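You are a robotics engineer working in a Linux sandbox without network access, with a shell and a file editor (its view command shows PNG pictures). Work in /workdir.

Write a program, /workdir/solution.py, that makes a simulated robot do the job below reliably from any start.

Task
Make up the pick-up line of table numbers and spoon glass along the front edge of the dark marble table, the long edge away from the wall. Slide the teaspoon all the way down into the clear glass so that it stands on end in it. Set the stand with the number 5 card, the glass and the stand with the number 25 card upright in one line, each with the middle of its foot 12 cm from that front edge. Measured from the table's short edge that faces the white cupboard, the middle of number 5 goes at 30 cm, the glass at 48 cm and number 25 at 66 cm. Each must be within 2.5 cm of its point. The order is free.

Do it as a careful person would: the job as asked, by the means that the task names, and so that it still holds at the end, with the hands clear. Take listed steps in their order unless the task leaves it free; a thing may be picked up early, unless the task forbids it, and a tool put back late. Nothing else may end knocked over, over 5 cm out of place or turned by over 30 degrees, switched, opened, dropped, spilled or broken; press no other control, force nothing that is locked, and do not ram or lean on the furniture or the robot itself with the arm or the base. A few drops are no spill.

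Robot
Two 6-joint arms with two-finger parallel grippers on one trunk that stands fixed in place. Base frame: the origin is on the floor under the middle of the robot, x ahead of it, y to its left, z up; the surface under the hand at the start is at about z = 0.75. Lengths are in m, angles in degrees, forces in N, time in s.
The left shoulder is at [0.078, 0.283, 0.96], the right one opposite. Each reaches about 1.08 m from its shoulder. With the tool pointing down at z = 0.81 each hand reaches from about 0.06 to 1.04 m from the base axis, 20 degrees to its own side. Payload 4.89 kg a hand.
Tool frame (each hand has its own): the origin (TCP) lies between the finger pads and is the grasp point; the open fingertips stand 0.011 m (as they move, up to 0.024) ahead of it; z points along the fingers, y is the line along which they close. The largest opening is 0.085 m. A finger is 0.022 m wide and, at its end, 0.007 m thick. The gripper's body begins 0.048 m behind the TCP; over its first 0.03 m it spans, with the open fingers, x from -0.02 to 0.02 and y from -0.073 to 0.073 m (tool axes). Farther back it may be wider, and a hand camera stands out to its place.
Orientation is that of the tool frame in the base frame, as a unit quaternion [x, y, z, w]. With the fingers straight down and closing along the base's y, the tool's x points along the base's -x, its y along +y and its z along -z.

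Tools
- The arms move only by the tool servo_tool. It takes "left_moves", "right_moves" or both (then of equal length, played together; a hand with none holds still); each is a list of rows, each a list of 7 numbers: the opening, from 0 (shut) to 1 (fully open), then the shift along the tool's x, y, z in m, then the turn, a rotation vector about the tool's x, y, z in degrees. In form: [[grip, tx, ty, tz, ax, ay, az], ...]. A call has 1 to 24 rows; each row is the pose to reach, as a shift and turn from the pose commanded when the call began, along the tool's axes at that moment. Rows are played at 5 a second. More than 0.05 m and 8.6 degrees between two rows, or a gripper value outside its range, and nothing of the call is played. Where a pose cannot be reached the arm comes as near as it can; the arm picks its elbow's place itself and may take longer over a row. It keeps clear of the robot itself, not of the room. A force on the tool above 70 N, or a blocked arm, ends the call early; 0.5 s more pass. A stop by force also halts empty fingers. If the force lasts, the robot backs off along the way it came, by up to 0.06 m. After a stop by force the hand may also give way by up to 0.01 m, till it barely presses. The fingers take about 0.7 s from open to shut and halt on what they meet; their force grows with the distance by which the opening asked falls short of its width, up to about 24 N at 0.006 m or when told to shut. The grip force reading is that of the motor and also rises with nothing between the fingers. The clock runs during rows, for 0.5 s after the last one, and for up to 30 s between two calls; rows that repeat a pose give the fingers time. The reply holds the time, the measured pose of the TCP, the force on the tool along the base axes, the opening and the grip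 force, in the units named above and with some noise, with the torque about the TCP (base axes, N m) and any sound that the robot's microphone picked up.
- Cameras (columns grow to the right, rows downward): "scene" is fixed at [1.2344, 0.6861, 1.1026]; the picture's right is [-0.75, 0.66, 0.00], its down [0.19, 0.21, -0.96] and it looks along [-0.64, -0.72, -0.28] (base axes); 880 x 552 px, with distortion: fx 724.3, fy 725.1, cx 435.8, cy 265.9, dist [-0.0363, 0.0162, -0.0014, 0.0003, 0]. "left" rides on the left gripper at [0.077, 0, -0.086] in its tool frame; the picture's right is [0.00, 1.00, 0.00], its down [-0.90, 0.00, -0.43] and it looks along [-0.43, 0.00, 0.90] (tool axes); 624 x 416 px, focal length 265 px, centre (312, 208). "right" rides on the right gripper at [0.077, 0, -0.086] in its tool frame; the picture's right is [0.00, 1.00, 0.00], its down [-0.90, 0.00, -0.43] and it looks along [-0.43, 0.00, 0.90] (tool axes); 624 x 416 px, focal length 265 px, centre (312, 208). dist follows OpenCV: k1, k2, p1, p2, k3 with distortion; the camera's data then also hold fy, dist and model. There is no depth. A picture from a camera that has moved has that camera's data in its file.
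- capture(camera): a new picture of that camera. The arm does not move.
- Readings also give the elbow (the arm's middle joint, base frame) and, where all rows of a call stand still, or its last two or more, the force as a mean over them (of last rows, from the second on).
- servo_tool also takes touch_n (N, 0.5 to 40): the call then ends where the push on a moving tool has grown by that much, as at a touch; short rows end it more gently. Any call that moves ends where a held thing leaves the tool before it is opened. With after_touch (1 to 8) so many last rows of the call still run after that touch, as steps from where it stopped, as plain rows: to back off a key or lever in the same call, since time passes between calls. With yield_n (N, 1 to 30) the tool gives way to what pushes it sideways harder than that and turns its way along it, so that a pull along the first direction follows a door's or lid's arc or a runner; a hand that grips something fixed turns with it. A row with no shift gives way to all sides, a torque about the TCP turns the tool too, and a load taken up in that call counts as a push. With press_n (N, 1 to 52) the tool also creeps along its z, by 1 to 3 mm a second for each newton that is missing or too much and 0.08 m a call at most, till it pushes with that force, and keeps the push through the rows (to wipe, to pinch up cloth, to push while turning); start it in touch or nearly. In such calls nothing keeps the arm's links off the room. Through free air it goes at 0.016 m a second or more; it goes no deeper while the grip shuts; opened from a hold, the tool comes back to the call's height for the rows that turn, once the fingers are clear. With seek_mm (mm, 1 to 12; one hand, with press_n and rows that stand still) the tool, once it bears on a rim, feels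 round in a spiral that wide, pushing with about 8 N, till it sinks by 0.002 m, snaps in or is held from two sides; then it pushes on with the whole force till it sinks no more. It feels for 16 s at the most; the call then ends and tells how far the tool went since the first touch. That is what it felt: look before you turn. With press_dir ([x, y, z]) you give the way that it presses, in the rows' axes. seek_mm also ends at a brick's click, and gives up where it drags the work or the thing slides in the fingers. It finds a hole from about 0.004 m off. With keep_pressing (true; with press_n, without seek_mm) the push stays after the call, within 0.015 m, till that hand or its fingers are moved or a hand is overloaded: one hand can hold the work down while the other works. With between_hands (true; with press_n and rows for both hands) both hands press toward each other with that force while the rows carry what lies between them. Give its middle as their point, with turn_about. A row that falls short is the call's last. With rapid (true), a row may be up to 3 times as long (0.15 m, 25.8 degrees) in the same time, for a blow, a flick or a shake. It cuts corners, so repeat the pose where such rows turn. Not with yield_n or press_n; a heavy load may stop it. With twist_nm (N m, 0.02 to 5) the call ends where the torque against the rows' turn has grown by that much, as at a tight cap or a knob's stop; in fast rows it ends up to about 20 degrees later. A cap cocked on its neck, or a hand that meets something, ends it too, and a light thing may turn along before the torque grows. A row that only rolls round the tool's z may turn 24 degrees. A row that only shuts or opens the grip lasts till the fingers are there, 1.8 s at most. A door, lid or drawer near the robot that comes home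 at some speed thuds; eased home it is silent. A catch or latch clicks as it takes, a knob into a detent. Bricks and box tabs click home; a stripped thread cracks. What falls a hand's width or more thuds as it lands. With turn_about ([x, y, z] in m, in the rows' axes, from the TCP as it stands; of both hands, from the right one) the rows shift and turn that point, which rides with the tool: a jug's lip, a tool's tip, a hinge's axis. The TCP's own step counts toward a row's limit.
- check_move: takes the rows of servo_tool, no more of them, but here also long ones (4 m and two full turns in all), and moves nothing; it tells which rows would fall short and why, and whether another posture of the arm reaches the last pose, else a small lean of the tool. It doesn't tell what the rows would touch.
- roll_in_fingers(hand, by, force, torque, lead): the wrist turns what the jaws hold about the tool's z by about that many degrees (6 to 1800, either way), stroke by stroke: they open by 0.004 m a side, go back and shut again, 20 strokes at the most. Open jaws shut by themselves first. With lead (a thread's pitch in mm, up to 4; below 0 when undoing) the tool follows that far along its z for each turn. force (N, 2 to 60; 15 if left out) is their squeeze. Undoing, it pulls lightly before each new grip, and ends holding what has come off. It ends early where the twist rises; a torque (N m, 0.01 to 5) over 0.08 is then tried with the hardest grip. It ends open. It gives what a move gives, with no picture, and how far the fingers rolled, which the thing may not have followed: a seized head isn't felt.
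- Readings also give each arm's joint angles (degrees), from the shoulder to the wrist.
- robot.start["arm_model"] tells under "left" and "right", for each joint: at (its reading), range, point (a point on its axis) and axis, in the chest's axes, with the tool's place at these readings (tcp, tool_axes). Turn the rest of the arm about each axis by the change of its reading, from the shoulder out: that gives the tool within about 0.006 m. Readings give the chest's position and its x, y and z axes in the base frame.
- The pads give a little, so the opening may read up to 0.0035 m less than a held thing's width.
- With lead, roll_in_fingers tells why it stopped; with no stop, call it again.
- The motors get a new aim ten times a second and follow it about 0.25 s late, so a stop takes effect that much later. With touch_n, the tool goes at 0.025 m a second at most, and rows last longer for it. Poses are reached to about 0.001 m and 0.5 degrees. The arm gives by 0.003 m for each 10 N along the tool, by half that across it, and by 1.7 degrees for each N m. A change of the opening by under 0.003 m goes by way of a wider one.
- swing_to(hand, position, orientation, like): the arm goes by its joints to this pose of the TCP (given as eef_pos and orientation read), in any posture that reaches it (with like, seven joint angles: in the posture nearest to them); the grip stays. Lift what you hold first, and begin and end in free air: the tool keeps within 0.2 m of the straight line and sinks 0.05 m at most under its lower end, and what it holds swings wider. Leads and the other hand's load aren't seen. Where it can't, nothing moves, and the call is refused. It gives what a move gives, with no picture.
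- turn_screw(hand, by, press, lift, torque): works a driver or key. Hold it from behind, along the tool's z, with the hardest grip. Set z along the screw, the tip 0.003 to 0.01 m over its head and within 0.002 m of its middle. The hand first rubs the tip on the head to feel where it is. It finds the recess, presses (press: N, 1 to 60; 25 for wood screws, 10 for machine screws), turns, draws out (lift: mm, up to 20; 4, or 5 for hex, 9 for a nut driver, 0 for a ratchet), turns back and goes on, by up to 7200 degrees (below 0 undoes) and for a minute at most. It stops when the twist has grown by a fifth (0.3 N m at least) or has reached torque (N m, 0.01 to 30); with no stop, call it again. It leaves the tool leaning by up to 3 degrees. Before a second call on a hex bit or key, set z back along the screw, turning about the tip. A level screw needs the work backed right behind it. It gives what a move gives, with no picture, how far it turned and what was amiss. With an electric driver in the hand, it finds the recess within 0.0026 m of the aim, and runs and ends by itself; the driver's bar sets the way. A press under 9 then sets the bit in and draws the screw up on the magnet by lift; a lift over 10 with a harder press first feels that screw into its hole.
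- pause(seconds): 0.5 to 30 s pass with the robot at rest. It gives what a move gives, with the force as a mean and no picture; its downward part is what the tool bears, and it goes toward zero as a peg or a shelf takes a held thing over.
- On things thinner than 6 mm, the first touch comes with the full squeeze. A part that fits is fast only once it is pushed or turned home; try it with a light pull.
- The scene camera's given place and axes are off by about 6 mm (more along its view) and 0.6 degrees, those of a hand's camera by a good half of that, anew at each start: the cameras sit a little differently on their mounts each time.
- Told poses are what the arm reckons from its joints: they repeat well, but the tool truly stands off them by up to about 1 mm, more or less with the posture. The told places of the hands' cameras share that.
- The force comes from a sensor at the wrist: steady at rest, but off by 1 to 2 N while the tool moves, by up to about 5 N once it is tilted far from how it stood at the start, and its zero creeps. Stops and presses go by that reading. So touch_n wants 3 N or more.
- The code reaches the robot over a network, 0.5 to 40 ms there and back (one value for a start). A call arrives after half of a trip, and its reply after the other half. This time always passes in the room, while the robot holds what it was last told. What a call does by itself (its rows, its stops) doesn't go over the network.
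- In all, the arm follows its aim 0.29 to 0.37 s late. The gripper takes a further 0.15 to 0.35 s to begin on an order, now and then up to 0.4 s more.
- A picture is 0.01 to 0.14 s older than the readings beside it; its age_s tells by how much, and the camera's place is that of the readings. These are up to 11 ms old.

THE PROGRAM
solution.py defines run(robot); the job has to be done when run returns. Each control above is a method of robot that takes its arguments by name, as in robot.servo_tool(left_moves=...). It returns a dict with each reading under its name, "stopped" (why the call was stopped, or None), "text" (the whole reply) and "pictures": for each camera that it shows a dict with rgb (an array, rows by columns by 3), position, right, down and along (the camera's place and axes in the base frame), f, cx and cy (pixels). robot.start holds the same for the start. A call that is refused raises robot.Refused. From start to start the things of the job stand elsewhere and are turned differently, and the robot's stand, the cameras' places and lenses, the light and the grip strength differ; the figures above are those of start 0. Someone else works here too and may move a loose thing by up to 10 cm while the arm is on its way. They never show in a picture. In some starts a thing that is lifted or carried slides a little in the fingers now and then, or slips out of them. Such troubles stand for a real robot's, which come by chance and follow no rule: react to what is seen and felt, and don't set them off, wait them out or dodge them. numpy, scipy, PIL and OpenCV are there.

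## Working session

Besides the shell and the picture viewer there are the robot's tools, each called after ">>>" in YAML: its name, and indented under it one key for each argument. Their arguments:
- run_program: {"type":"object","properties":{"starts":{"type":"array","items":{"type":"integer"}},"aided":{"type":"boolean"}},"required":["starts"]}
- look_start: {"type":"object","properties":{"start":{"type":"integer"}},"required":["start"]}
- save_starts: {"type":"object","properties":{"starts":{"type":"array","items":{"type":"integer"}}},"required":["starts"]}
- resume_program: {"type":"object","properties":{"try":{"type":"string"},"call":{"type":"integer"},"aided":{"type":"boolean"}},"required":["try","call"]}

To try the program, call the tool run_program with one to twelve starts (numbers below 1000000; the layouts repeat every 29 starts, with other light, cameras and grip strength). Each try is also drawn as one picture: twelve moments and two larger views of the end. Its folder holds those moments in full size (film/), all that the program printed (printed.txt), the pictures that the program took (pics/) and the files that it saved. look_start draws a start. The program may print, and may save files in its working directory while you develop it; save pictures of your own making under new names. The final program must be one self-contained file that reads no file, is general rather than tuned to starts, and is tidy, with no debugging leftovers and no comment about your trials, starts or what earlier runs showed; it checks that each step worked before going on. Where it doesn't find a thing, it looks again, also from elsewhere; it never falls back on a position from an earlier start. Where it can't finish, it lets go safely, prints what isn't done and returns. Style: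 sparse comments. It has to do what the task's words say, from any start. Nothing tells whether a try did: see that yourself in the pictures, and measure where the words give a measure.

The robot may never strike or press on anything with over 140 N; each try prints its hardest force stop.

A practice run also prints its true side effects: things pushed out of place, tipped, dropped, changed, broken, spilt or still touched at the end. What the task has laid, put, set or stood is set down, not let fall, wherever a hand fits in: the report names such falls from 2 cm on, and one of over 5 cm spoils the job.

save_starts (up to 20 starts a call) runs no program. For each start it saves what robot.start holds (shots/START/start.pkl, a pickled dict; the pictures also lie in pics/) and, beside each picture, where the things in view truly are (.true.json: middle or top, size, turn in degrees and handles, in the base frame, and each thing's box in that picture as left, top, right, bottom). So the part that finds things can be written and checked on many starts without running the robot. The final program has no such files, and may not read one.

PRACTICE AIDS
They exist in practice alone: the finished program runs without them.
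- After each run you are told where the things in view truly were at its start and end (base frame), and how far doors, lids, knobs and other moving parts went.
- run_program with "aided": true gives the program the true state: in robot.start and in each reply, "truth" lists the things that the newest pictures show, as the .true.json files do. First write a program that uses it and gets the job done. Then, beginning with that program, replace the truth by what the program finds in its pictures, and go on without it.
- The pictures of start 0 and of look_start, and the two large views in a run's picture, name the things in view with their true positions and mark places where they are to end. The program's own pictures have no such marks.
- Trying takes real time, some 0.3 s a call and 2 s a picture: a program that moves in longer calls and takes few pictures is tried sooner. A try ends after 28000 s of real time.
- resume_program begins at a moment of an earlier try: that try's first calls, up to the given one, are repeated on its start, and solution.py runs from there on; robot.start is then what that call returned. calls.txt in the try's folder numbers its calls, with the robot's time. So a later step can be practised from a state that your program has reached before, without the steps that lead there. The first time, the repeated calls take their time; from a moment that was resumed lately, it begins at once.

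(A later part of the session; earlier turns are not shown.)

```bash
cd /workdir && ls && wc -l parts/*.py && cat parts/a_head.py parts/b_view.py
```

```text
build.py
cache
collect1.py
collect2.py
dev.py
devlog.py
exp1.py
exp2.py
exp3.py
exp_common.py
lay.py
m1.png
m2.png
mont.py
mont2.py
o1.txt
o2.txt
parts
parts_v1
pics
runs
shots
show.py
solution.py
start0
summ.py
t1.py
t10.py
t11.py
t12.py
t13.py
t2.py
t3.py
t4.py
t5.py
t6.py
t7.py
t8.py
t9.py
tr.py
z.png
zoom.py
   36 parts/a_head.py
  267 parts/b_view.py
  274 parts/c_find.py
  203 parts/d_plan.py
   76 parts/e_arms.py
  111 parts/f_things.py
  139 parts/g_scene.py
  249 parts/h_job.py
 1355 total
"""Line up table number 5, the spoon glass and table number 25 along the table's front edge."""
import copy
import itertools

import cv2
import numpy as np
from scipy import ndimage
from scipy.optimize import least_squares
from scipy.spatial.transform import Rotation

HANDS = ("right", "left")
SIDE = {"right": -1.0, "left": 1.0}
MAX_OPENING = 0.085
CAMERA_AT = np.array([0.077, 0.0, -0.086])
TABLE_Z = 0.75
TABLE_DEPTH, TABLE_LENGTH = 0.70, 1.20
LINE_DEPTH = 0.12
LINE_PLACES = {"5": 0.30, "glass": 0.48, "25": 0.66}

FOOT_R, FOOT_Z = 0.0352, TABLE_Z + 0.003
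CARD_HALF, CARD_LOW, CARD_TOP = 0.035, TABLE_Z + 0.138, TABLE_Z + 0.21
RIM_R, RIM_Z, GLASS_FLOOR = 0.038, TABLE_Z + 0.091, TABLE_Z + 0.012
SPOON_HALF, SPOON_Z = 0.07, TABLE_Z + 0.008


def unit(angle):
    return np.array([np.cos(angle), np.sin(angle)])


def wrap(angle):
    return (angle + np.pi) % (2 * np.pi) - np.pi


def at_height(xy, z):
    xy = np.asarray(xy, float)
    return np.concatenate([xy[..., :2], np.broadcast_to(z, xy.shape[:-1])[..., None]], -1)


# ---------------------------------------------------------------- pictures

def blur(image, sigma):
    return cv2.GaussianBlur(image, (0, 0), sigma)


def blur_within(image, valid, sigma):
    weight = valid.astype(np.float32)
    return blur(image * weight, sigma) / np.maximum(blur(weight, sigma), 1e-3)


def clear_of_fingers(shape, opening):
    half = [(0, 365), (25, 338), (60, 318), (105, 312), (140, 292), (160, 266), (198, 238), (222, 234),
            (234, 245), (234, 292), (212, 340), (212, 377), (245, 364)]
    rows, cols = shape
    outline = [(0, rows)] + half + [(cols - x, y) for x, y in half[::-1]] + [(cols, rows)]
    mask = np.ones(shape, np.float32)
    cv2.fillPoly(mask, [np.array(outline)], 0.0)
    if opening < MAX_OPENING - 0.004:
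        mask[215:, 170:cols - 170] = 0
        mask[270:] = 0
    return mask


class Grid:
    """Square cells on a level plane; rows run along the base's x, columns along its y."""

    def __init__(self, low, high, step):
        self.low, self.step = np.array(low, float), step
        self.shape = tuple(np.ceil((np.array(high) - self.low) / step).astype(int) + 1)
        self.xy = self.low + step * np.stack(np.indices(self.shape), -1)

    @classmethod
    def around(cls, xy, reach, step):
        return cls(np.asarray(xy)[:2] - reach, np.asarray(xy)[:2] + reach, step)

    def cell(self, xy):
        return (np.asarray(xy)[..., :2] - self.low) / self.step


class View:
    """One picture of a hand camera; `mount` is that camera's shared (shift, turn) correction."""

    def __init__(self, hand, picture, mount, tcp, tool_axes, opening):
        self.hand, self.mount, self.tcp, self.tool_axes = hand, mount, tcp, tool_axes
        self.rgb = np.log(np.asarray(picture["rgb"], np.float32) + 8)
        self.light = self.rgb.mean(2)
        self.told_at = np.array(picture["position"], float)
        self.told_axes = Rotation.from_matrix(np.array([picture[k] for k in ("right", "down", "along")]).T).as_matrix()
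        self.f, self.centre = picture["f"], np.array([picture["cx"], picture["cy"]]) - 0.5
        self.mask = clear_of_fingers(self.light.shape, opening)
        self.field = self.plain = None

    def marble(self, table):
        """Which pixels have the dark marble's tone (veins and thin things included)."""
        if self.plain is None:
            rgb = blur(self.rgb, 1.2)
            pixels = np.stack(np.indices(self.light.shape)[::-1], -1)[::4, ::4]
            top = table.covers(self.on_plane(pixels, TABLE_Z), 0.01) & (self.mask[::4, ::4] > 0.5)
            tones = rgb[::4, ::4][top] if top.sum() > 50 else rgb.reshape(-1, 3)
            tones = tones[tones.mean(1) < np.percentile(tones.mean(1), 25) + 0.45]
            off = rgb - np.median(tones, 0)
            tint = np.abs(off - off.mean(2, keepdims=True)).max(2)
            other = (off.mean(2) > 0.36) | (off.mean(2) < -0.8) | (tint > 0.13)
            other = cv2.morphologyEx(other.astype(np.uint8), cv2.MORPH_OPEN, np.ones((5, 5), np.uint8))
            self.plain = 1 - cv2.morphologyEx(other, cv2.MORPH_CLOSE, np.ones((7, 7), np.uint8)).astype(np.float32)
        return self.plain

    def edges(self):
        if self.field is None:
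            field = edge_field(self.light, self.mask > 0.5, 0.9)
            self.field = blur(np.dstack([field.real, field.imag]), 0.7)
        return self.field

    def pose(self, mount=None):
        mount = self.mount if mount is None else mount
        return self.told_at + self.told_axes @ mount[:3], self.told_axes @ Rotation.from_rotvec(mount[3:]).as_matrix()

    def project(self, points, mount=None):
        at, axes = self.pose(mount)
        local = (points - at) @ axes
        pixels = self.f * local[..., :2] / np.maximum(local[..., 2:], 1e-3) + self.centre
        return np.clip(pixels, -1e4, 1e4)

    def on_plane(self, pixels, z, mount=None):
        at, axes = self.pose(mount)
        rays = at_height((pixels - self.centre) / self.f, 1.0) @ axes.T
        return (at + rays * ((z - at[2]) / np.minimum(rays[..., 2:], -1e-3)))[..., :2]

    def sample(self, points, image=None):
        """Image values at a 2-d array of points, and which of them the camera sees."""
        pixels = self.project(points).astype(np.float32)
        image = self.light if image is None else image
        values = cv2.remap(image, pixels, None, cv2.INTER_LINEAR, borderMode=cv2.BORDER_REPLICATE)
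        return values, cv2.remap(self.mask, pixels, None, cv2.INTER_LINEAR) > 0.99

    def flat(self, grid, z, image=None):
        return self.sample(at_height(grid.xy, z), image)

    def pixel_size(self, points):
        at, axes = self.pose()
        offset = points - at
        steepness = np.abs(offset[..., 2]) / np.linalg.norm(offset, axis=-1)
        return np.abs(offset @ axes[:, 2]) / self.f / np.sqrt(np.maximum(steepness, 0.4)) + 1e-6


class Table:
    """The front corner by the cupboard, with u running into the table and v along its front edge."""

    def __init__(self, corner, angle):
        self.corner, self.angle = np.array(corner, float), angle
        self.axes = np.array([unit(angle), unit(angle + np.pi / 2)])

    def xy(self, u, v):
        return self.corner + np.stack(np.broadcast_arrays(u, v), -1) @ self.axes

    def uv(self, xy):
        return (np.asarray(xy)[..., :2] - self.corner) @ self.axes.T

    def covers(self, xy, margin=0.0):
        uv = self.uv(xy)
        return np.all((uv > margin) & (uv < np.array([TABLE_DEPTH, TABLE_LENGTH]) - margin), -1)

    def grid(self, step, margin=0.0):
        corners = self.xy(np.array([0, 0, 1, 1]) * TABLE_DEPTH, np.array([0, 1, 0, 1]) * TABLE_LENGTH)
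        return Grid(corners.min(0) - margin, corners.max(0) + margin, step)


def edge_strength(views, origin, angle, across, along, width):
    """How much darker it gets along `angle`, for each offset in `across` and each place in `along`."""
    points = origin + across[:, None, None] * unit(angle) + along[None, :, None] * unit(angle + np.pi / 2)
    n = max(1, int(round(width / (across[1] - across[0]))))
    kernel = np.r_[np.ones(n), 0, -np.ones(n)][:, None].astype(np.float32) / n
    total, count = 0.0, 0.0
    for view in views:
        light, seen = view.sample(at_height(points, TABLE_Z))
        seen = ndimage.minimum_filter1d(seen, 2 * n + 1, axis=0, mode="constant")
        total = total + np.clip(cv2.filter2D(light, -1, kernel), -0.2, 0.9) * seen
        count = count + seen
    return total / np.maximum(count, 1)


def fit_edge(views, origin, angle, along):
    """Offset and turn of the light-to-dark edge that runs near a given line."""
    across = np.arange(-0.026, 0.0261, 0.001)
    strength = ndimage.uniform_filter1d(edge_strength(views, origin, angle, across, along, 0.003), 3, axis=1)
    good = strength.max(0) > 0.15
    if good.sum() < 0.4 * len(along):
        return None
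    offsets, places = across[strength.argmax(0)][good], along[good]
    fit = least_squares(lambda p: p[0] + p[1] * places - offsets, [np.median(offsets), 0.0], loss="cauchy", f_scale=0.001)
    if np.mean(np.abs(fit.fun) < 0.003) < 0.6:
        return None
    return fit.x[0], -np.arctan(fit.x[1])


def find_table(views):
    across, along = np.arange(0.15, 0.9, 0.003), np.arange(-0.6, 0.6, 0.01)
    best = (0.0,)
    for angle in np.radians(np.arange(-15, 15.1, 0.75)):
        score = np.minimum(edge_strength(views, np.zeros(2), angle, across, along, 0.009), 0.4).mean(1)
        best = max(best, (score.max(), angle, across[score.argmax()]))
    if best[0] < 0.12:
        return None
    angle, on_edge = best[1], best[2] * unit(best[1])
    across = np.arange(-0.95, 0.1, 0.003)
    side = edge_strength(views, on_edge, angle + np.pi / 2, across, -np.arange(0.008, 0.12, 0.004), 0.009)
    front = np.minimum(edge_strength(views, on_edge, angle, np.arange(-7, 8) * 0.003, across, 0.009)[5:10].max(0), 0.4)
    begins = np.convolve(front, np.r_[np.ones(30), 0, -np.ones(30)] / 30, "same")
    score = np.minimum(side, 0.4).mean(1) + 0.5 * begins
    if score.max() < 0.2:
        return None
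    return Table(on_edge + across[score.argmax()] * unit(angle + np.pi / 2), angle)


def refine_table(views, table):
    # Only from above the top does its outline hide the frame beneath it.
    views = [v for v in views if np.all(table.uv(v.told_at) > 0.005)]
    if not views:
        return None
    front = fit_edge(views, table.corner, table.angle, np.arange(0.03, 0.95, 0.005))
    if front is None:
        return None
    table = Table(table.xy(front[0], 0.0), table.angle + front[1])
    side = fit_edge(views, table.corner, table.angle + np.pi / 2, -np.arange(0.01, 0.22, 0.003))
    if side is None:
        return None
    return Table(table.xy(0.0, side[0] + np.tan(side[1]) * LINE_DEPTH), table.angle)


def finger_marks(views):
    """The inner edges of the open fingertips, and the picture columns in which they show."""
    view, light = views[0], np.median([v.light for v in views], 0)
    offsets = np.arange(-20, 20.1, 0.25)
    marks, columns = [], []
    for side in (-1, 1):
        edge = np.array([[x, side * MAX_OPENING / 2, 0.011] for x in np.linspace(-0.003, 0.007, 11)])
        edge = view.tcp + edge @ view.tool_axes.T
        pixels = view.project(edge)
        profile = ndimage.map_coordinates(light, np.broadcast_arrays(pixels[:, 1:], pixels[:, :1] + offsets), order=1)
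        slope = -side * ndimage.gaussian_filter1d(profile.mean(0), 4, order=1)
        marks.append(edge[5])
        columns.append(pixels[5, 0] + offsets[slope.argmax()])
    return view, np.array(marks), np.array(columns)


def calibrate(views, table, mounts):
    """Correct the cameras' mounts so that the marble's pattern falls on the same place in all views."""
    grid, half, search = table.grid(0.0015), 16, 9
    on_table = table.covers(grid.xy, 0.004)
    maps = []
    for view in views:
        light, seen = view.flat(grid, TABLE_Z)
        seen &= on_table & (view.pixel_size(at_height(grid.xy, TABLE_Z)) < 0.0026)
        if seen.any():
            seen &= ~ndimage.maximum_filter(np.abs(blur(light, 3) - np.median(light[seen])) > 0.45, 7)
        pattern = blur_within(light, seen, 1.2) - blur_within(light, seen, 5)
        maps.append((pattern, ndimage.minimum_filter(seen, 2 * (half + search // 2) + 1, mode="constant")))
    pairs = []
    for a, b in itertools.combinations(range(len(views)), 2):
        both = maps[a][1] & maps[b][1]
        edge = half + search
        cells = np.argwhere(both[edge:-edge:30, edge:-edge:30]) * 30 + edge
        found = []
        for i, j in cells:
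            match = cv2.matchTemplate(maps[b][0][i - edge:i + edge + 1, j - edge:j + edge + 1],
                                      maps[a][0][i - half:i + half + 1, j - half:j + half + 1], cv2.TM_CCOEFF_NORMED)
            peak = np.unravel_index(match.argmax(), match.shape)
            if match[peak] > 0.7 and 0 < min(peak) and max(peak) < 2 * search:
                found.append((grid.xy[i, j], grid.xy[i, j] + (fine_peak(match, peak) - search) * grid.step))
        if found:
            found = at_height(np.array(found), TABLE_Z)
            pairs.append((views[a], views[a].project(found[:, 0]), views[b], views[b].project(found[:, 1])))
    if sum(len(p[1]) for p in pairs) < 40:
        return False
    spread = np.tile([0.0025, 0.0025, 0.0045] + [0.005] * 3, 2)

    def misfit(x, fingers):
        trial = dict(zip(HANDS, (x * spread).reshape(2, 6)))
        gaps = [(a.on_plane(pa, TABLE_Z, trial[a.hand]) - b.on_plane(pb, TABLE_Z, trial[b.hand])).ravel() / 0.0012
                for a, pa, b, pb in pairs]
        gaps += [(v.project(marks, trial[v.hand])[:, 0] - columns) / 0.15 for v, marks, columns in fingers]
        return np.concatenate([soften(np.concatenate(gaps[:len(pairs)]))] + gaps[len(pairs):] + [x])

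    x = np.concatenate([mounts[h] for h in HANDS]) / spread
    for with_fingers in (False, True):
        fingers = [finger_marks([v for v in views if v.hand == h]) for h in HANDS] if with_fingers else []
        fingers = [(v, marks, cols) for v, marks, cols in fingers if np.abs(v.project(marks)[:, 0] - cols).max() < 9]
        x = least_squares(misfit, x, args=(fingers,)).x
        for hand, mount in zip(HANDS, (x * spread).reshape(2, 6)):
            mounts[hand][:] = mount
    return True


def soften(errors):
    return errors / (1 + (2 * errors) ** 2) ** 0.25


def fine_peak(score, peak):
    cell = np.array(peak, float)
    for axis, step in enumerate(np.eye(2, dtype=int)):
        if 0 < peak[axis] < score.shape[axis] - 1:
            before, here, after = (score[tuple(np.array(peak) + k * step)] for k in (-1, 0, 1))
            cell[axis] += np.clip(0.5 * (before - after) / min(before - 2 * here + after, -1e-9), -0.5, 0.5)
    return cell
```

```bash
cd /workdir && cat parts/c_find.py
```

```text
# ---------------------------------------------------------------- finding the things

def ellipse(centre, a, b, count):
    t = np.linspace(0, 2 * np.pi, count, endpoint=False)
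    way = np.c_[-a * np.sin(t), b * np.cos(t)]
    return np.c_[centre + a * np.cos(t), b * np.sin(t)], way / np.linalg.norm(way, axis=1, keepdims=True)


def spoon_outline():
    s = np.linspace(-0.066, 0.021, 26)
    half = np.interp(s, [-0.066, -0.04, -0.01, 0.02], [0.0052, 0.0049, 0.0032, 0.0024])
    bowl, bowl_way = ellipse(0.047, 0.0225, 0.0145, 36)
    xy = np.r_[np.c_[s, half], np.c_[s, -half], [[-0.0700, 0], [-0.0695, 0.002], [-0.0695, -0.002]], bowl]
    way = np.r_[np.tile([1.0, 0], (52, 1)), [[0, 1], [0.4, 1], [-0.4, 1]], bowl_way]
    z = np.interp(xy[:, 0], [-0.07, -0.05, 0, 0.022, 0.03, 0.07], [0.003, 0.003, 0.009, 0.013, 0.011, 0.008])
    return at_height(xy, TABLE_Z + z), way


def ring_outline(radius, z):
    xy, way = ellipse(0.0, radius, radius, 72)
    return at_height(xy, z), way


OUTLINES = {"stand": ring_outline(FOOT_R, FOOT_Z), "glass": ring_outline(RIM_R, RIM_Z), "spoon": spoon_outline()}


def edge_field(light, seen, sigma):
    """Gradient directions as doubled angles, so that light and dark lines count alike."""
    rows, cols = np.gradient(blur(light, sigma))
    slope = rows + 1j * cols
    power = np.abs(slope) ** 2
    return (slope ** 2 / (power + 4 * np.median(power[seen]) + 1e-9)).astype(np.complex64)


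def sharpness(view, points):
    return np.minimum(1.0, 0.0011 / view.pixel_size(points)) ** 2


def outline_scores(views, kind, grid):
    """For each cell the best match of the outline, and the turn at which it is best."""
    points, way = OUTLINES[kind]
    z = points[:, 2].mean()
    field, weight = np.zeros(grid.shape, np.complex64), np.zeros(grid.shape)
    for view in views:
        light, seen = view.flat(grid, z)
        seen = ndimage.minimum_filter(seen, 5)
        if seen.sum() > 200:
            w = seen * sharpness(view, at_height(grid.xy, z))
            field += w * edge_field(light, seen, 0.8)
            weight += w
    field /= weight + 0.12
    planes = [blur(part.astype(np.float32), 0.6) for part in (field.real, field.imag)]
    reach = int(np.ceil(0.075 / grid.step))
    turns = np.radians(np.arange(0, 360, 5)) if kind == "spoon" else np.zeros(1)
    scores = []
    for turn in turns:
        cells = np.rint(turned(points[:, :2], turn) / grid.step).astype(int) + reach
        normal = 2 * (np.arctan2(way[:, 1], way[:, 0]) + turn + np.pi / 2)
        score = 0.0
        for plane, part in zip(planes, (np.cos(normal), np.sin(normal))):
            kernel = np.zeros((2 * reach + 1,) * 2, np.float32)
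            np.add.at(kernel, tuple(cells.T), part / len(points))
            score = score + cv2.filter2D(plane, -1, kernel, borderType=cv2.BORDER_CONSTANT)
        scores.append(score)
    return np.max(scores, 0), turns[np.argmax(scores, 0)]


def turned(xy, angle):
    c, s = np.cos(angle), np.sin(angle)
    return np.stack([c * xy[..., 0] - s * xy[..., 1], s * xy[..., 0] + c * xy[..., 1]], -1)


def outline_match(views, outline):
    """Agreement of picture edges with an outline: a function of the view that gives (candidate, point, xyz) places and ways."""
    total, weight = 0.0, 0.0
    for view in views:
        points, ways = outline(view)
        field, seen = view.sample(points, view.edges())
        step = view.project(points + 1e-3 * ways) - view.project(points)
        normal = 2 * np.arctan2(step[..., 1], -step[..., 0])
        w = seen * sharpness(view, points)
        total = total + w * (field[..., 0] * np.cos(normal) + field[..., 1] * np.sin(normal))
        weight = weight + w
    return total / (weight + 0.12)


def round_outline(kind, view, xy):
    """The ring and the upright sides of a stand or the glass, as they show from one view."""
    points, way = OUTLINES[kind]
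    sight = xy - view.told_at[:2]
    heading = np.arctan2(sight[1], sight[0])
    if kind == "stand":
        far = np.clip(3 * points[:, :2] @ unit(heading) / FOOT_R, 0, 1)
        points = at_height(points[:, :2] * (1 - 0.06 * far[:, None]), TABLE_Z + 0.0007 + 0.004 * far)
        z, radii = np.linspace(0.02, 0.1, 12), np.full(12, 0.0018)
    else:
        z, radii = np.linspace(0.01, 0.085, 12), np.linspace(0.0345, 0.0385, 12)
    sides = []
    for side in (-1, 1):
        angles = heading + side * np.arccos(-np.minimum(radii / np.linalg.norm(sight), 0.9))
        sides.append(at_height(radii[:, None] * unit(angles).T, TABLE_Z + z))
    return np.concatenate([points] + sides), np.r_[at_height(way, 0.0), np.tile([0.0, 0.0, 1.0], (24, 1))]


def spoon_match(views, middles, turns):
    """Agreement for each candidate spoon, given by its middle and its rotation from lying along x."""
    points, way = OUTLINES["spoon"]
    axes = np.swapaxes(turns.as_matrix(), 1, 2)
    outline = middles[:, None] + (points - [0.0, 0.0, SPOON_Z]) @ axes, at_height(way, 0.0) @ axes
    match = outline_match(views, lambda view: outline)
    handle, bowl = match[:, :52].mean(1), match[:, 55:].mean(1)
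    return match.mean(1), handle, bowl


def climb(score, start, steps, sizes):
    """Search a shrinking lattice for the parameters with the best score."""
    best = np.array(start, float)
    moves = np.array(list(itertools.product(*(range(-2, 3) if len(steps) < 4 else range(-1, 2) for _ in steps)))) * steps
    for size in sizes:
        scores = score(best + size * moves)
        best = best + size * moves[scores.argmax()]
    return scores.max(), best


def judge(views, table, kind, xy, turn):
    """Fit an outline near a first guess; gives its score, place and turn."""
    if kind == "spoon":
        def score(poses):
            whole, handle, bowl = spoon_match(views, at_height(poses, SPOON_Z), Rotation.from_euler("z", poses[:, 2:]))
            return (whole + np.minimum(handle, bowl)) / 2

        match, (*xy, turn) = climb(score, [*xy, turn], [1, 1, 25], (0.0012, 0.0005, 0.0002))
        beside = np.array([[s, side * (0.026 if s > 0.02 else 0.015)] for s in np.linspace(-0.07, 0.07, 12) for side in (-1, 1)])
        beside = turned(beside, turn)
    else:
        def score(places):
            def outline(view):
                points, ways = round_outline(kind, view, places.mean(0))
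                return points + at_height(places, 0.0)[:, None], ways
            return outline_match(views, outline).mean(1)

        match, xy = climb(score, xy, [1, 1], (0.002, 0.0007, 0.0002))
        beside = ellipse(0.0, *[0.048 if kind == "stand" else 0.025] * 2, 24)[0]
    share = marble_share(views, table, at_height(xy + beside, TABLE_Z)).mean()
    LOG.parts = match, share  # DEV
    return match * (0.4 + 0.6 * share), np.array(xy), turn


def search(views, table, kind, grid, count=6, allowed=True):
    """The best separate matches in the allowed cells of the grid, best first."""
    score, turn = outline_scores(views, kind, grid)
    score[~(table.covers(grid.xy, 0.005) & allowed)] = 0
    peaks = np.argwhere((score == ndimage.maximum_filter(score, int(0.02 / grid.step))) & (score > 0.04))
    peaks = sorted(map(tuple, peaks), key=lambda cell: -score[cell])[:count]
    found = []
    for match in sorted((judge(views, table, kind, grid.xy[cell], turn[cell]) for cell in peaks), key=lambda m: -m[0]):
        if all(np.linalg.norm(match[1] - other[1]) > 0.05 for other in found):
            found.append(match)
    return found


def marble_share(views, table, points):
    """For each point, the share of the views that show marble there (1 where none can tell)."""
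    points = points.reshape(1, -1, 3)
    plain, count = 0.0, 0.0
    for view in views:
        value, seen = view.sample(points, view.marble(table))
        seen &= table.covers(view.on_plane(view.project(points), TABLE_Z), 0.003)
        plain, count = plain + value * seen, count + seen
    return ((plain + 0.01) / (count + 0.01))[0]


def card_outline(xy, turns, shifts):
    t = np.linspace(-0.9, 0.9, 16) * CARD_HALF
    middle, rim = (CARD_LOW + CARD_TOP) / 2, np.full(16, CARD_HALF)
    across, up = np.r_[t, t, rim, -rim], middle + np.r_[rim, -rim, t, t]
    level = np.repeat([1.0, 0.0], 32)
    along = unit(turns).T[:, None]
    points = at_height(xy + shifts[:, None] + across[:, None] * along, up)
    return points, at_height(level[:, None] * along, 1 - level)


def find_card(views, xy):
    """The direction of the card's width, its offset from the foot, and how well it shows."""
    near = np.array(list(itertools.product((-0.002, 0, 0.002), repeat=2)))
    turns = np.radians(np.arange(0, 180, 2.0))
    turns, shifts = np.repeat(turns, len(near)), np.tile(near, (len(turns), 1))
    outline = card_outline(xy, turns, shifts)
    score = outline_match(views, lambda view: outline).mean(1)
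    best = score.argmax()
    return turns[best], shifts[best], score[best]


def ink_shape(view, xy, turn):
    """Log of the ink's width over its height: one tall digit is below 0, two low ones are above."""
    across, up = np.meshgrid(np.arange(-0.027, 0.0271, 0.0005), np.arange(CARD_LOW + 0.018, CARD_TOP - 0.006, 0.0005))
    light, seen = view.sample(at_height(xy + across[..., None] * unit(turn), up))
    dark = np.percentile(light, 70) - light
    if seen.mean() < 0.97 or dark.max() < 0.4:
        return None
    ink = np.clip(dark / np.percentile(dark, 99) - 0.3, 0, 0.4)
    spread = np.cov(across.ravel(), up.ravel(), aweights=ink.ravel())
    return 0.5 * np.log(spread[0, 0] / spread[1, 1])


def find_leaning_spoon(views, xy):
    """Score and direction of a spoon whose tip is on the glass's floor and whose handle rests on the rim."""
    def score(poses):
        toward, back, aside = poses.T
        tip = at_height(xy + turned(np.c_[-back, aside], toward), GLASS_FLOOR)
        shaft = at_height(xy + (RIM_R - 0.002) * unit(toward).T, RIM_Z) - tip
        shaft /= np.linalg.norm(shaft, axis=1, keepdims=True)
        turns = Rotation.from_euler("ZY", np.c_[np.arctan2(-shaft[:, 1], -shaft[:, 0]), np.arcsin(shaft[:, 2])])
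        whole, handle, _ = spoon_match(views, tip + SPOON_HALF * shaft, turns)
        return (whole + handle) / 2

    poses = np.array(list(itertools.product(np.radians(np.arange(0, 360, 2.0)), (0.0, 0.01, 0.02, 0.028), (-0.008, 0.0, 0.008))))
    match, best = climb(score, poses[score(poses).argmax()], [0.015, 0.002, 0.002], (1, 0.4))
    return match, best[0]


def find_held_spoon(view, middle, turn):
    """Score, tip and bowl's way (tool axes) of a spoon that may have slid or swung from where it was gripped."""
    pivot = np.array([0.0, 0.0, middle[2]])
    tool = Rotation.from_matrix(view.tool_axes)

    def place(poses):
        swing = Rotation.from_euler("zxy", np.c_[poses[:, 3], np.zeros(len(poses)), poses[:, 1]])
        return pivot + swing.apply(middle - pivot + poses[:, :1] * turn.apply([1.0, 0, 0])) + np.outer(poses[:, 2], [0, 1, 0]), swing * turn

    def score(poses):
        middles, turns = place(poses)
        whole, _, bowl = spoon_match([view], view.tcp + tool.apply(middles), tool * turns)
        return (whole + bowl) / 2

    poses = np.array(list(itertools.product(np.arange(-0.02, 0.031, 0.0015), np.radians(np.arange(-60, 21, 2.5)), [0.0], np.radians(np.arange(-4, 4.1, 1.0)))))
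    match, best = climb(score, poses[score(poses).argmax()], [0.001, 0.02, 0.0004, 0.006], (1, 1, 1, 0.5, 0.5))
    middles, turns = place(best[None])
    way = turns.apply([1.0, 0.0, 0.0])[0]
    return match, middles[0] + SPOON_HALF * way, way


def clutter_heights(views, table, grid, ignore):
    """Height of whatever else stands on the table, carved from the views that show marble behind it."""
    def open_share(z):
        free, count = np.zeros(grid.shape), np.zeros(grid.shape)
        points = at_height(grid.xy, z)
        for view in views:
            plain, seen = view.sample(points, view.marble(table))
            seen &= table.covers(view.on_plane(view.project(points), TABLE_Z), 0.003)
            free += seen * (plain > 0.5)
            count += seen
        return np.where(count > 0, free / np.maximum(count, 1), np.nan), count

    ground, looks = open_share(TABLE_Z + 0.002)
    taken = ground <= 0.5
    for xy, radius in ignore:
        taken &= np.linalg.norm(grid.xy - xy, axis=-1) > radius
    taken = ndimage.binary_fill_holes(ndimage.binary_closing(ndimage.binary_opening(taken), iterations=2))
    blobs, number = ndimage.label(taken)
    levels = np.arange(0.02, 0.29, 0.02)
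    solid = np.logical_and.accumulate([~(open_share(TABLE_Z + h)[0] > 0.3) for h in levels])
    heights = np.zeros(grid.shape)
    for index in range(1, number + 1):
        blob = blobs == index
        inside, outside = (ndimage.distance_transform_edt(m) * grid.step for m in (blob, ~blob))
        rims = [ground[(gap > 0.007) & (gap < 0.016) & np.isfinite(ground)] for gap in (inside, outside)]
        # The outline of something flat falls on the same place from every side.
        flat = min(map(len, rims)) > 10 and looks[blob].mean() > 3 and rims[1].mean() - rims[0].mean() > 0.83
        if not flat and np.sum(ground[blob] < 0.3) > 8:
            heights[ndimage.binary_dilation(blob)] = 0.03 + 0.02 * np.percentile(solid.sum(0)[blob], 80)
    return heights
```

```bash
cd /workdir && cat parts/d_plan.py parts/e_arms.py
```

```text
# ---------------------------------------------------------------- reach and clearance
# A tool pose is (x, y, z, yaw, tilt): the fingers lean by `tilt` from straight down toward `yaw`
# and close along a level line.

UP = np.array([0.0, 0.0, 1.0, 0.0, 0.0])
POSE_SCALE = np.array([1.0, 1.0, 1.0, 0.3, 0.3])
FINGERTIPS = 4


def tool_axes(poses):
    yaw, tilt = poses[..., 3], poses[..., 4]
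    c, s, ct, st = np.cos(yaw), np.sin(yaw), np.cos(tilt), np.sin(tilt)
    return np.stack([np.stack([-c * ct, -s * ct, -st], -1), np.stack([-s, c, 0 * c], -1),
                     np.stack([c * st, s * st, -ct], -1)], -1)


def to_tool(pose, points):
    return (points - pose[:3]) @ tool_axes(pose)


def from_tool(poses, points):
    return poses[..., None, :3] + points @ np.swapaxes(tool_axes(poses), -1, -2)


def fingertip_reach(opening):
    return np.interp(opening, [0.0, 0.02, 0.04, 0.06, 0.075, MAX_OPENING], [0.0245, 0.024, 0.0225, 0.019, 0.015, 0.011])


def hand_spheres(opening):
    """Rows of x, y, z and radius in the tool frame, the fingertips first."""
    y, tip = opening / 2, fingertip_reach(opening)
    pair = [(y + 0.005, tip - 0.008, 0.012), (y + 0.007, tip - 0.025, 0.013), (y + 0.016, tip - 0.045, 0.02),
            (0.04 + y / 3, -0.058, 0.021), (0.053, -0.085, 0.021), (0.02, -0.07, 0.025)]
    rows = [(0.0, side * y, z, r) for y, z, r in pair for side in (-1, 1)]
    rows += [(0, 0, -0.12, 0.042), (0, 0, -0.16, 0.042), (0, 0, -0.2, 0.044), (0, 0, -0.242, 0.052), (0, 0, -0.275, 0.048),
             (0.08, 0, -0.098, 0.023), (0.052, 0, -0.115, 0.012), (-0.041, 0, -0.096, 0.022), (-0.041, 0, -0.114, 0.022)]
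    return np.array(rows)


class Linkage:
    """Where an arm's links lie for given tool poses, with the elbow up."""

    def __init__(self, start, hand):
        model = start["arm_model"][hand]
        point, across = np.array(model["point"]), np.array(model["axis"][1])
        in_plane = point - np.outer(point @ across, across)
        centre = point[5] + np.array(model["axis"][5]) * ((point[6] - point[5]) @ model["axis"][5])
        self.base = np.array(start["chest position"]) + point[0]
        self.upper, self.fore = (np.linalg.norm(in_plane[b] - in_plane[a]) for a, b in ((1, 3), (3, 4)))
        self.offset = (centre - point[0]) @ across
        self.wrist, self.tool = np.linalg.norm(centre - point[5]), np.linalg.norm(centre - model["tcp"])

    def solve(self, poses):
        """Shoulder, elbow (both sides), forearm's end, wrist (two points), and the ease: above 0 in reach."""
        axes = tool_axes(poses)
        centre = poses[:, :3] - self.tool * axes[..., 2]
        away = centre - self.base
        radius = np.hypot(away[:, 0], away[:, 1])
        heading = np.arctan2(away[:, 1], away[:, 0]) - np.arcsin(np.clip(self.offset / radius, -1, 1))
        ahead, across = at_height(unit(heading).T, 0.0), at_height(unit(heading + np.pi / 2).T, 0.0)
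        link = np.cross(axes[..., 2], across)
        bend = np.linalg.norm(link, axis=1)
        link /= bend[:, None] + 1e-9
        wrist = centre - self.wrist * link
        out, up = np.sum((wrist - self.base) * ahead, 1), wrist[:, 2] - self.base[2]
        span = np.hypot(out, up)
        rise = np.arctan2(up, out) + np.arccos(np.clip((self.upper ** 2 + span ** 2 - self.fore ** 2) / (2 * self.upper * span), -1, 1))
        elbow = self.base + self.upper * (np.cos(rise)[:, None] * ahead + np.sin(rise)[:, None] * UP[:3])
        roll = np.arctan2(np.sum(link * axes[..., 1], 1), -np.sum(link * axes[..., 0], 1))
        ease = np.min([(self.upper + self.fore - 0.006 - span) / 0.04, (span - 0.24) / 0.08, (radius - 0.24) / 0.08,
                       (np.radians(168) - np.abs(roll)) / 0.35, (bend - 0.42) / 0.2,
                       (np.pi - np.abs(poses[:, 3] - heading)) / 0.1], 0)
        side = self.offset * across
        return (self.base + side, elbow + side, elbow, wrist - side, wrist, centre), ease

    def spheres(self, poses, opening):
        (_, outer, elbow, end, wrist, centre), ease = self.solve(poses)
        links = [(centre, wrist, 0.5, 0.045), (centre, wrist, 1.0, 0.052), (centre, wrist, 1.3, 0.048),
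                 (wrist, end, 0.5, 0.045), (wrist, end, 1.0, 0.052), (wrist, end, 1.25, 0.048),
                 (end, elbow, 0.2, 0.05), (end, elbow, 0.45, 0.05), (end, elbow, 0.7, 0.055), (elbow, outer, 0.5, 0.11)]
        hand = hand_spheres(opening)
        points = np.concatenate([from_tool(poses, hand[:, :3]), np.stack([a + (b - a) * t for a, b, t, _ in links], 1)], 1)
        return points, np.r_[hand[:, 3], [link[3] for link in links]], ease


def prism(xy, low, high, radius=0.0, half=(0.0, 0.0), turn=0.0):
    return xy[0], xy[1], low, high, radius, half[0], half[1], turn


def prism_distance(points, shape):
    x, y, low, high, radius, half_a, half_b, turn = map(np.float32, shape)
    a, b = points[..., 0] - x, points[..., 1] - y
    if half_a or half_b:
        a, b = a * np.cos(turn) + b * np.sin(turn), b * np.cos(turn) - a * np.sin(turn)
        a, b = np.maximum(np.abs(a) - half_a, 0), np.maximum(np.abs(b) - half_b, 0)
    level, upright = np.sqrt(a * a + b * b) - radius, np.maximum(low - points[..., 2], points[..., 2] - high)
    return np.sqrt(np.maximum(level, 0) ** 2 + np.maximum(upright, 0) ** 2) + np.minimum(np.maximum(level, upright), 0)


class Room:
    """What does not move: the table, the clutter on it, unseen space beyond it and the robot's frame."""

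    def __init__(self, table, grid, heights, bases):
        self.table, self.grid = table, grid
        self.top = prism(table.xy(TABLE_DEPTH / 2, TABLE_LENGTH / 2), 0.0, TABLE_Z, 0.01,
                         (TABLE_DEPTH / 2, TABLE_LENGTH / 2), table.angle)
        x = bases[0][0]
        self.shapes = [prism((x, 0.0), 0.0, 0.81, 0.02, (0.09, 0.53)), prism((0.0, 0.0), 0.0, 2.0, 0.06)]
        self.shapes += [prism(base, 0.0, base[2] + 0.07, 0.08) for base in bases]
        self.shapes += [prism(table.xy(u, v), 0.0, 2.0, 0.2, half, table.angle) for u, v, half in (
            (TABLE_DEPTH + 0.21, 0.6, (0.0, 1.5)), (1.0, -0.38, (0.7, 0.0)), (0.6, TABLE_LENGTH + 0.45, (1.0, 0.0)))]
        solid = np.arange(0.0, 0.45, grid.step) < heights[..., None]
        self.clutter = np.full(solid.shape, 1.0, np.float32)
        if solid.any():
            self.clutter[:] = (ndimage.distance_transform_edt(~solid) - ndimage.distance_transform_edt(solid)) * grid.step

    def distance(self, points):
        cell = np.concatenate([self.grid.cell(points), (points[..., 2:] - TABLE_Z) / self.grid.step], -1)
        cell = np.clip(np.rint(cell).astype(int), 0, np.array(self.clutter.shape) - 1)
        distance = self.clutter[cell[..., 0], cell[..., 1], cell[..., 2]]
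        for shape in self.shapes:
            distance = np.minimum(distance, prism_distance(points, shape))
        return distance


class Space:
    """Ease and clearance of one arm, with a given opening and load, among given shapes."""

    def __init__(self, linkage, room, shapes, opening=MAX_OPENING, load=None):
        self.linkage, self.room, self.shapes, self.opening, self.load = linkage, room, shapes, opening, load

    def measure(self, poses):
        flat = poses.reshape(-1, 5)
        points, radii, ease = self.linkage.spheres(flat, self.opening)
        above = (prism_distance(points[:, FINGERTIPS:], self.room.top) - radii[FINGERTIPS:]).min(1)
        if self.load is not None:
            load = from_tool(flat, self.load[:, :3])
            above = np.minimum(above, 2 * (load[..., 2].min(1) - TABLE_Z - 0.015))
            points, radii = np.concatenate([points, load], 1), np.r_[radii, self.load[:, 3]]
        points = points.astype(np.float32)
        distance = self.room.distance(points)
        for shape in self.shapes:
            distance = np.minimum(distance, prism_distance(points, shape))
        clear = np.minimum((distance - radii).min(1), above + 0.01)
        return ease.reshape(poses.shape[:-1]), clear.reshape(poses.shape[:-1])

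    def strain(self, poses, want=0.04):
        """A cost for each pose, and whether it may be used at all."""
        ease, clear = self.measure(poses)
        cost = 0.3 * np.maximum(1 - ease, 0) ** 2 + np.maximum(1 - clear / want, 0) ** 2
        if self.load is not None:
            inward = self.room.table.uv(from_tool(poses, self.load[:, :3]).mean(-2)).min(-1)
            cost += np.clip(1 - inward / 0.07, 0, 2) ** 2
        return cost + 20 * np.maximum(-ease, 0) + 400 * np.maximum(0.006 - clear, 0), (ease > 0) & (clear > 0.002)

    def route(self, start, end, want=0.05, climb=0.0):
        """Corner poses of a clear way and its cost, or None; `climb` is the cost of height above both ends."""
        floor = min(start[2], end[2])
        ends = self.measure(np.array([start, end]))
        need_ease, need_clear = min(0.0, ends[0].min() - 0.02), min(0.008, ends[1].min() - 0.002)
        line = along_path(np.array([start, end]), 60)
        if self.strain(line, min(want, max(ends[1].min() - 0.002, 0.012)))[0].max() <= max(self.strain(line[[0, -1]], 0.012)[0].max(), 0.1):
            return np.array([start, end]), path_length(line) + self.strain(line, want)[0].mean()

        def costs(corners, count):
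            poses = np.array([along_path(c, count) for c in corners])
            strain = self.strain(poses, want)[0]
            height = np.maximum(poses[..., 2] - max(start[2], end[2]), 0)
            return path_length(corners) + strain.mean(1) + 0.3 * strain.max(1) + climb * (height.mean(1) + height.max(1))

        random = np.random.default_rng(0)
        for attempt in range(3):
            shares = np.sort(random.uniform(-0.1, 1.1, (150, 2 + attempt)).clip(0, 1), 1)
            shares[::3, 0], shares[::3, -1] = 0.0, 1.0
            vias = start + shares[..., None] * (end - start)
            vias += random.normal(size=vias.shape) * random.uniform(0, 1, (150, 1, 1)) * [0.16, 0.16, 0.03, 0.5, 0.0]
            vias[::3, :, 2] = random.uniform(max(start[2], end[2]), 1.14, (50, 1))
            for size in (0.06, 0.04, 0.03, 0.02, 0.012, 0.008, 0.0):
                vias[..., 2] = vias[..., 2].clip(floor, 1.2)
                corners = np.concatenate([np.broadcast_to(start, (len(vias), 1, 5)), vias, np.broadcast_to(end, (len(vias), 1, 5))], 1)
                cost = costs(corners, 40 if size else 110)
                best = np.argsort(cost)[:8]
                changed = np.repeat(vias[best], 8 if size > 0.01 else 1, 0)
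                change = random.normal(size=changed.shape) * (random.uniform(size=changed.shape) < 0.5) * size * [1, 1, 0.7, 4, 0]
                vias = np.concatenate([vias[best], changed + change])
            for index in best:
                ease, clear = self.measure(along_path(corners[index], 200))
                if ease.min() >= need_ease and clear.min() >= need_clear:
                    return corners[index], cost[index]
        return None


def path_length(corners):
    return np.linalg.norm(np.diff(corners, axis=-2) * POSE_SCALE, axis=-1).sum(-1)


def along_path(corners, shares):
    """Poses at given shares of the way (or at so many even steps)."""
    shares = np.linspace(0, 1, shares) if np.isscalar(shares) else shares
    gone = np.r_[0, np.cumsum(np.linalg.norm(np.diff(corners, axis=0) * POSE_SCALE, axis=1) + 1e-9)]
    return np.stack([np.interp(shares * gone[-1], gone, column) for column in corners.T], 1)


# ---------------------------------------------------------------- the arms

class Hitch(Exception):
    """A step did not go as planned."""


class Arm:
    def __init__(self, robot, hand):
        self.robot, self.hand = robot, hand
        self.linkage, self.mount = Linkage(robot.start, hand), np.zeros(6)
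        self.opening, self.pose = MAX_OPENING, np.zeros(5)
        self.read(robot.start)

    def read(self, reply):
        self.axes = Rotation.from_quat(reply[self.hand + "_orientation"]).as_matrix()
        yaw = self.pose[3] + wrap(np.arctan2(-self.axes[0, 1], self.axes[1, 1]) - self.pose[3])
        tilt = np.arctan2(self.axes[:2, 2] @ unit(yaw), -self.axes[2, 2])
        self.pose = np.r_[reply[self.hand + "_eef_pos"], yaw, tilt]
        self.width = reply[self.hand + "_opening"]
        self.force = np.array(reply[self.hand + "_ft_force"])
        self.moment = np.array(reply[self.hand + "_moment"])
        self.squeeze = reply[self.hand + "_grasp_force"]  # DEV

    def rows(self, poses):
        shifts = (poses[:, :3] - self.pose[:3]) @ self.axes
        turns = Rotation.from_matrix(self.axes.T @ tool_axes(poses)).as_rotvec(degrees=True)
        return np.c_[np.full(len(poses), self.opening / MAX_OPENING), shifts, turns].tolist()

    def play(self, rows, **options):
        reply = self.robot.servo_tool(**{self.hand + "_moves": rows}, **options)
        self.read(reply)
        LOG.call(self, reply, options)  # DEV
        return reply["stopped"]

    def grip(self, opening):
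        self.opening = opening
        self.play([[opening / MAX_OPENING] + [0.0] * 6] * 3)

    def feel(self, pose, step, touch=3.0):
        """Go straight to a pose in steps of a given length; tells whether the way was cut short."""
        way = np.array([self.pose, pose])
        poses = along_path(way, int(np.ceil(path_length(way) / step)) + 1)[1:]
        return any(self.play(self.rows(part), touch_n=touch) for part in np.array_split(poses, len(poses) // 24 + 1))

    def look(self):
        picture = self.robot.capture(camera=self.hand)["pictures"][self.hand]
        LOG.view(self, picture)  # DEV
        return View(self.hand, picture, self.mount, self.pose[:3], self.axes, self.opening)

    def shapes(self, pose):
        points, radii, _ = self.linkage.spheres(pose[None], self.opening)
        hand = from_tool(pose, np.array([[0.0, 0.0, -0.025], [0.025, 0.0, -0.095]]))
        spheres = [(point, r) for point, r in zip(points[0], radii) if r > 0.043] + [(point, 0.075) for point in hand]
        return [prism(point, point[2] - r, point[2] + r, r) for point, r in spheres]


def drive(ways, step=0.04):
    """Move arms through their corner poses together, starting and ending gently."""
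    ways = {arm: np.vstack([arm.pose, way]) for arm, way in ways.items()}
    steps = max(path_length(way) for way in ways.values()) / step
    calls = int(steps // 21) + 1
    count = int(np.ceil(steps / calls)) + 2
    pace = np.minimum(np.minimum(np.arange(count) + 1, count - np.arange(count)), 3)
    shares = np.r_[np.cumsum(pace) / pace.sum(), 1.0]
    for call in range(calls):
        poses = {arm: along_path(way, (call + shares) / calls) for arm, way in ways.items()}
        reply = next(iter(ways)).robot.servo_tool(**{arm.hand + "_moves": arm.rows(poses[arm]) for arm in ways})
        for arm in ways:
            arm.read(reply)
            LOG.call(arm, reply, {})  # DEV
        if reply["stopped"]:
            raise Hitch("the move was stopped: " + str(reply["stopped"]))
        if any(path_length(np.array([arm.pose, poses[arm][-1]])) > 0.015 for arm in ways):
            raise Hitch("the arm fell short of its aim")
```

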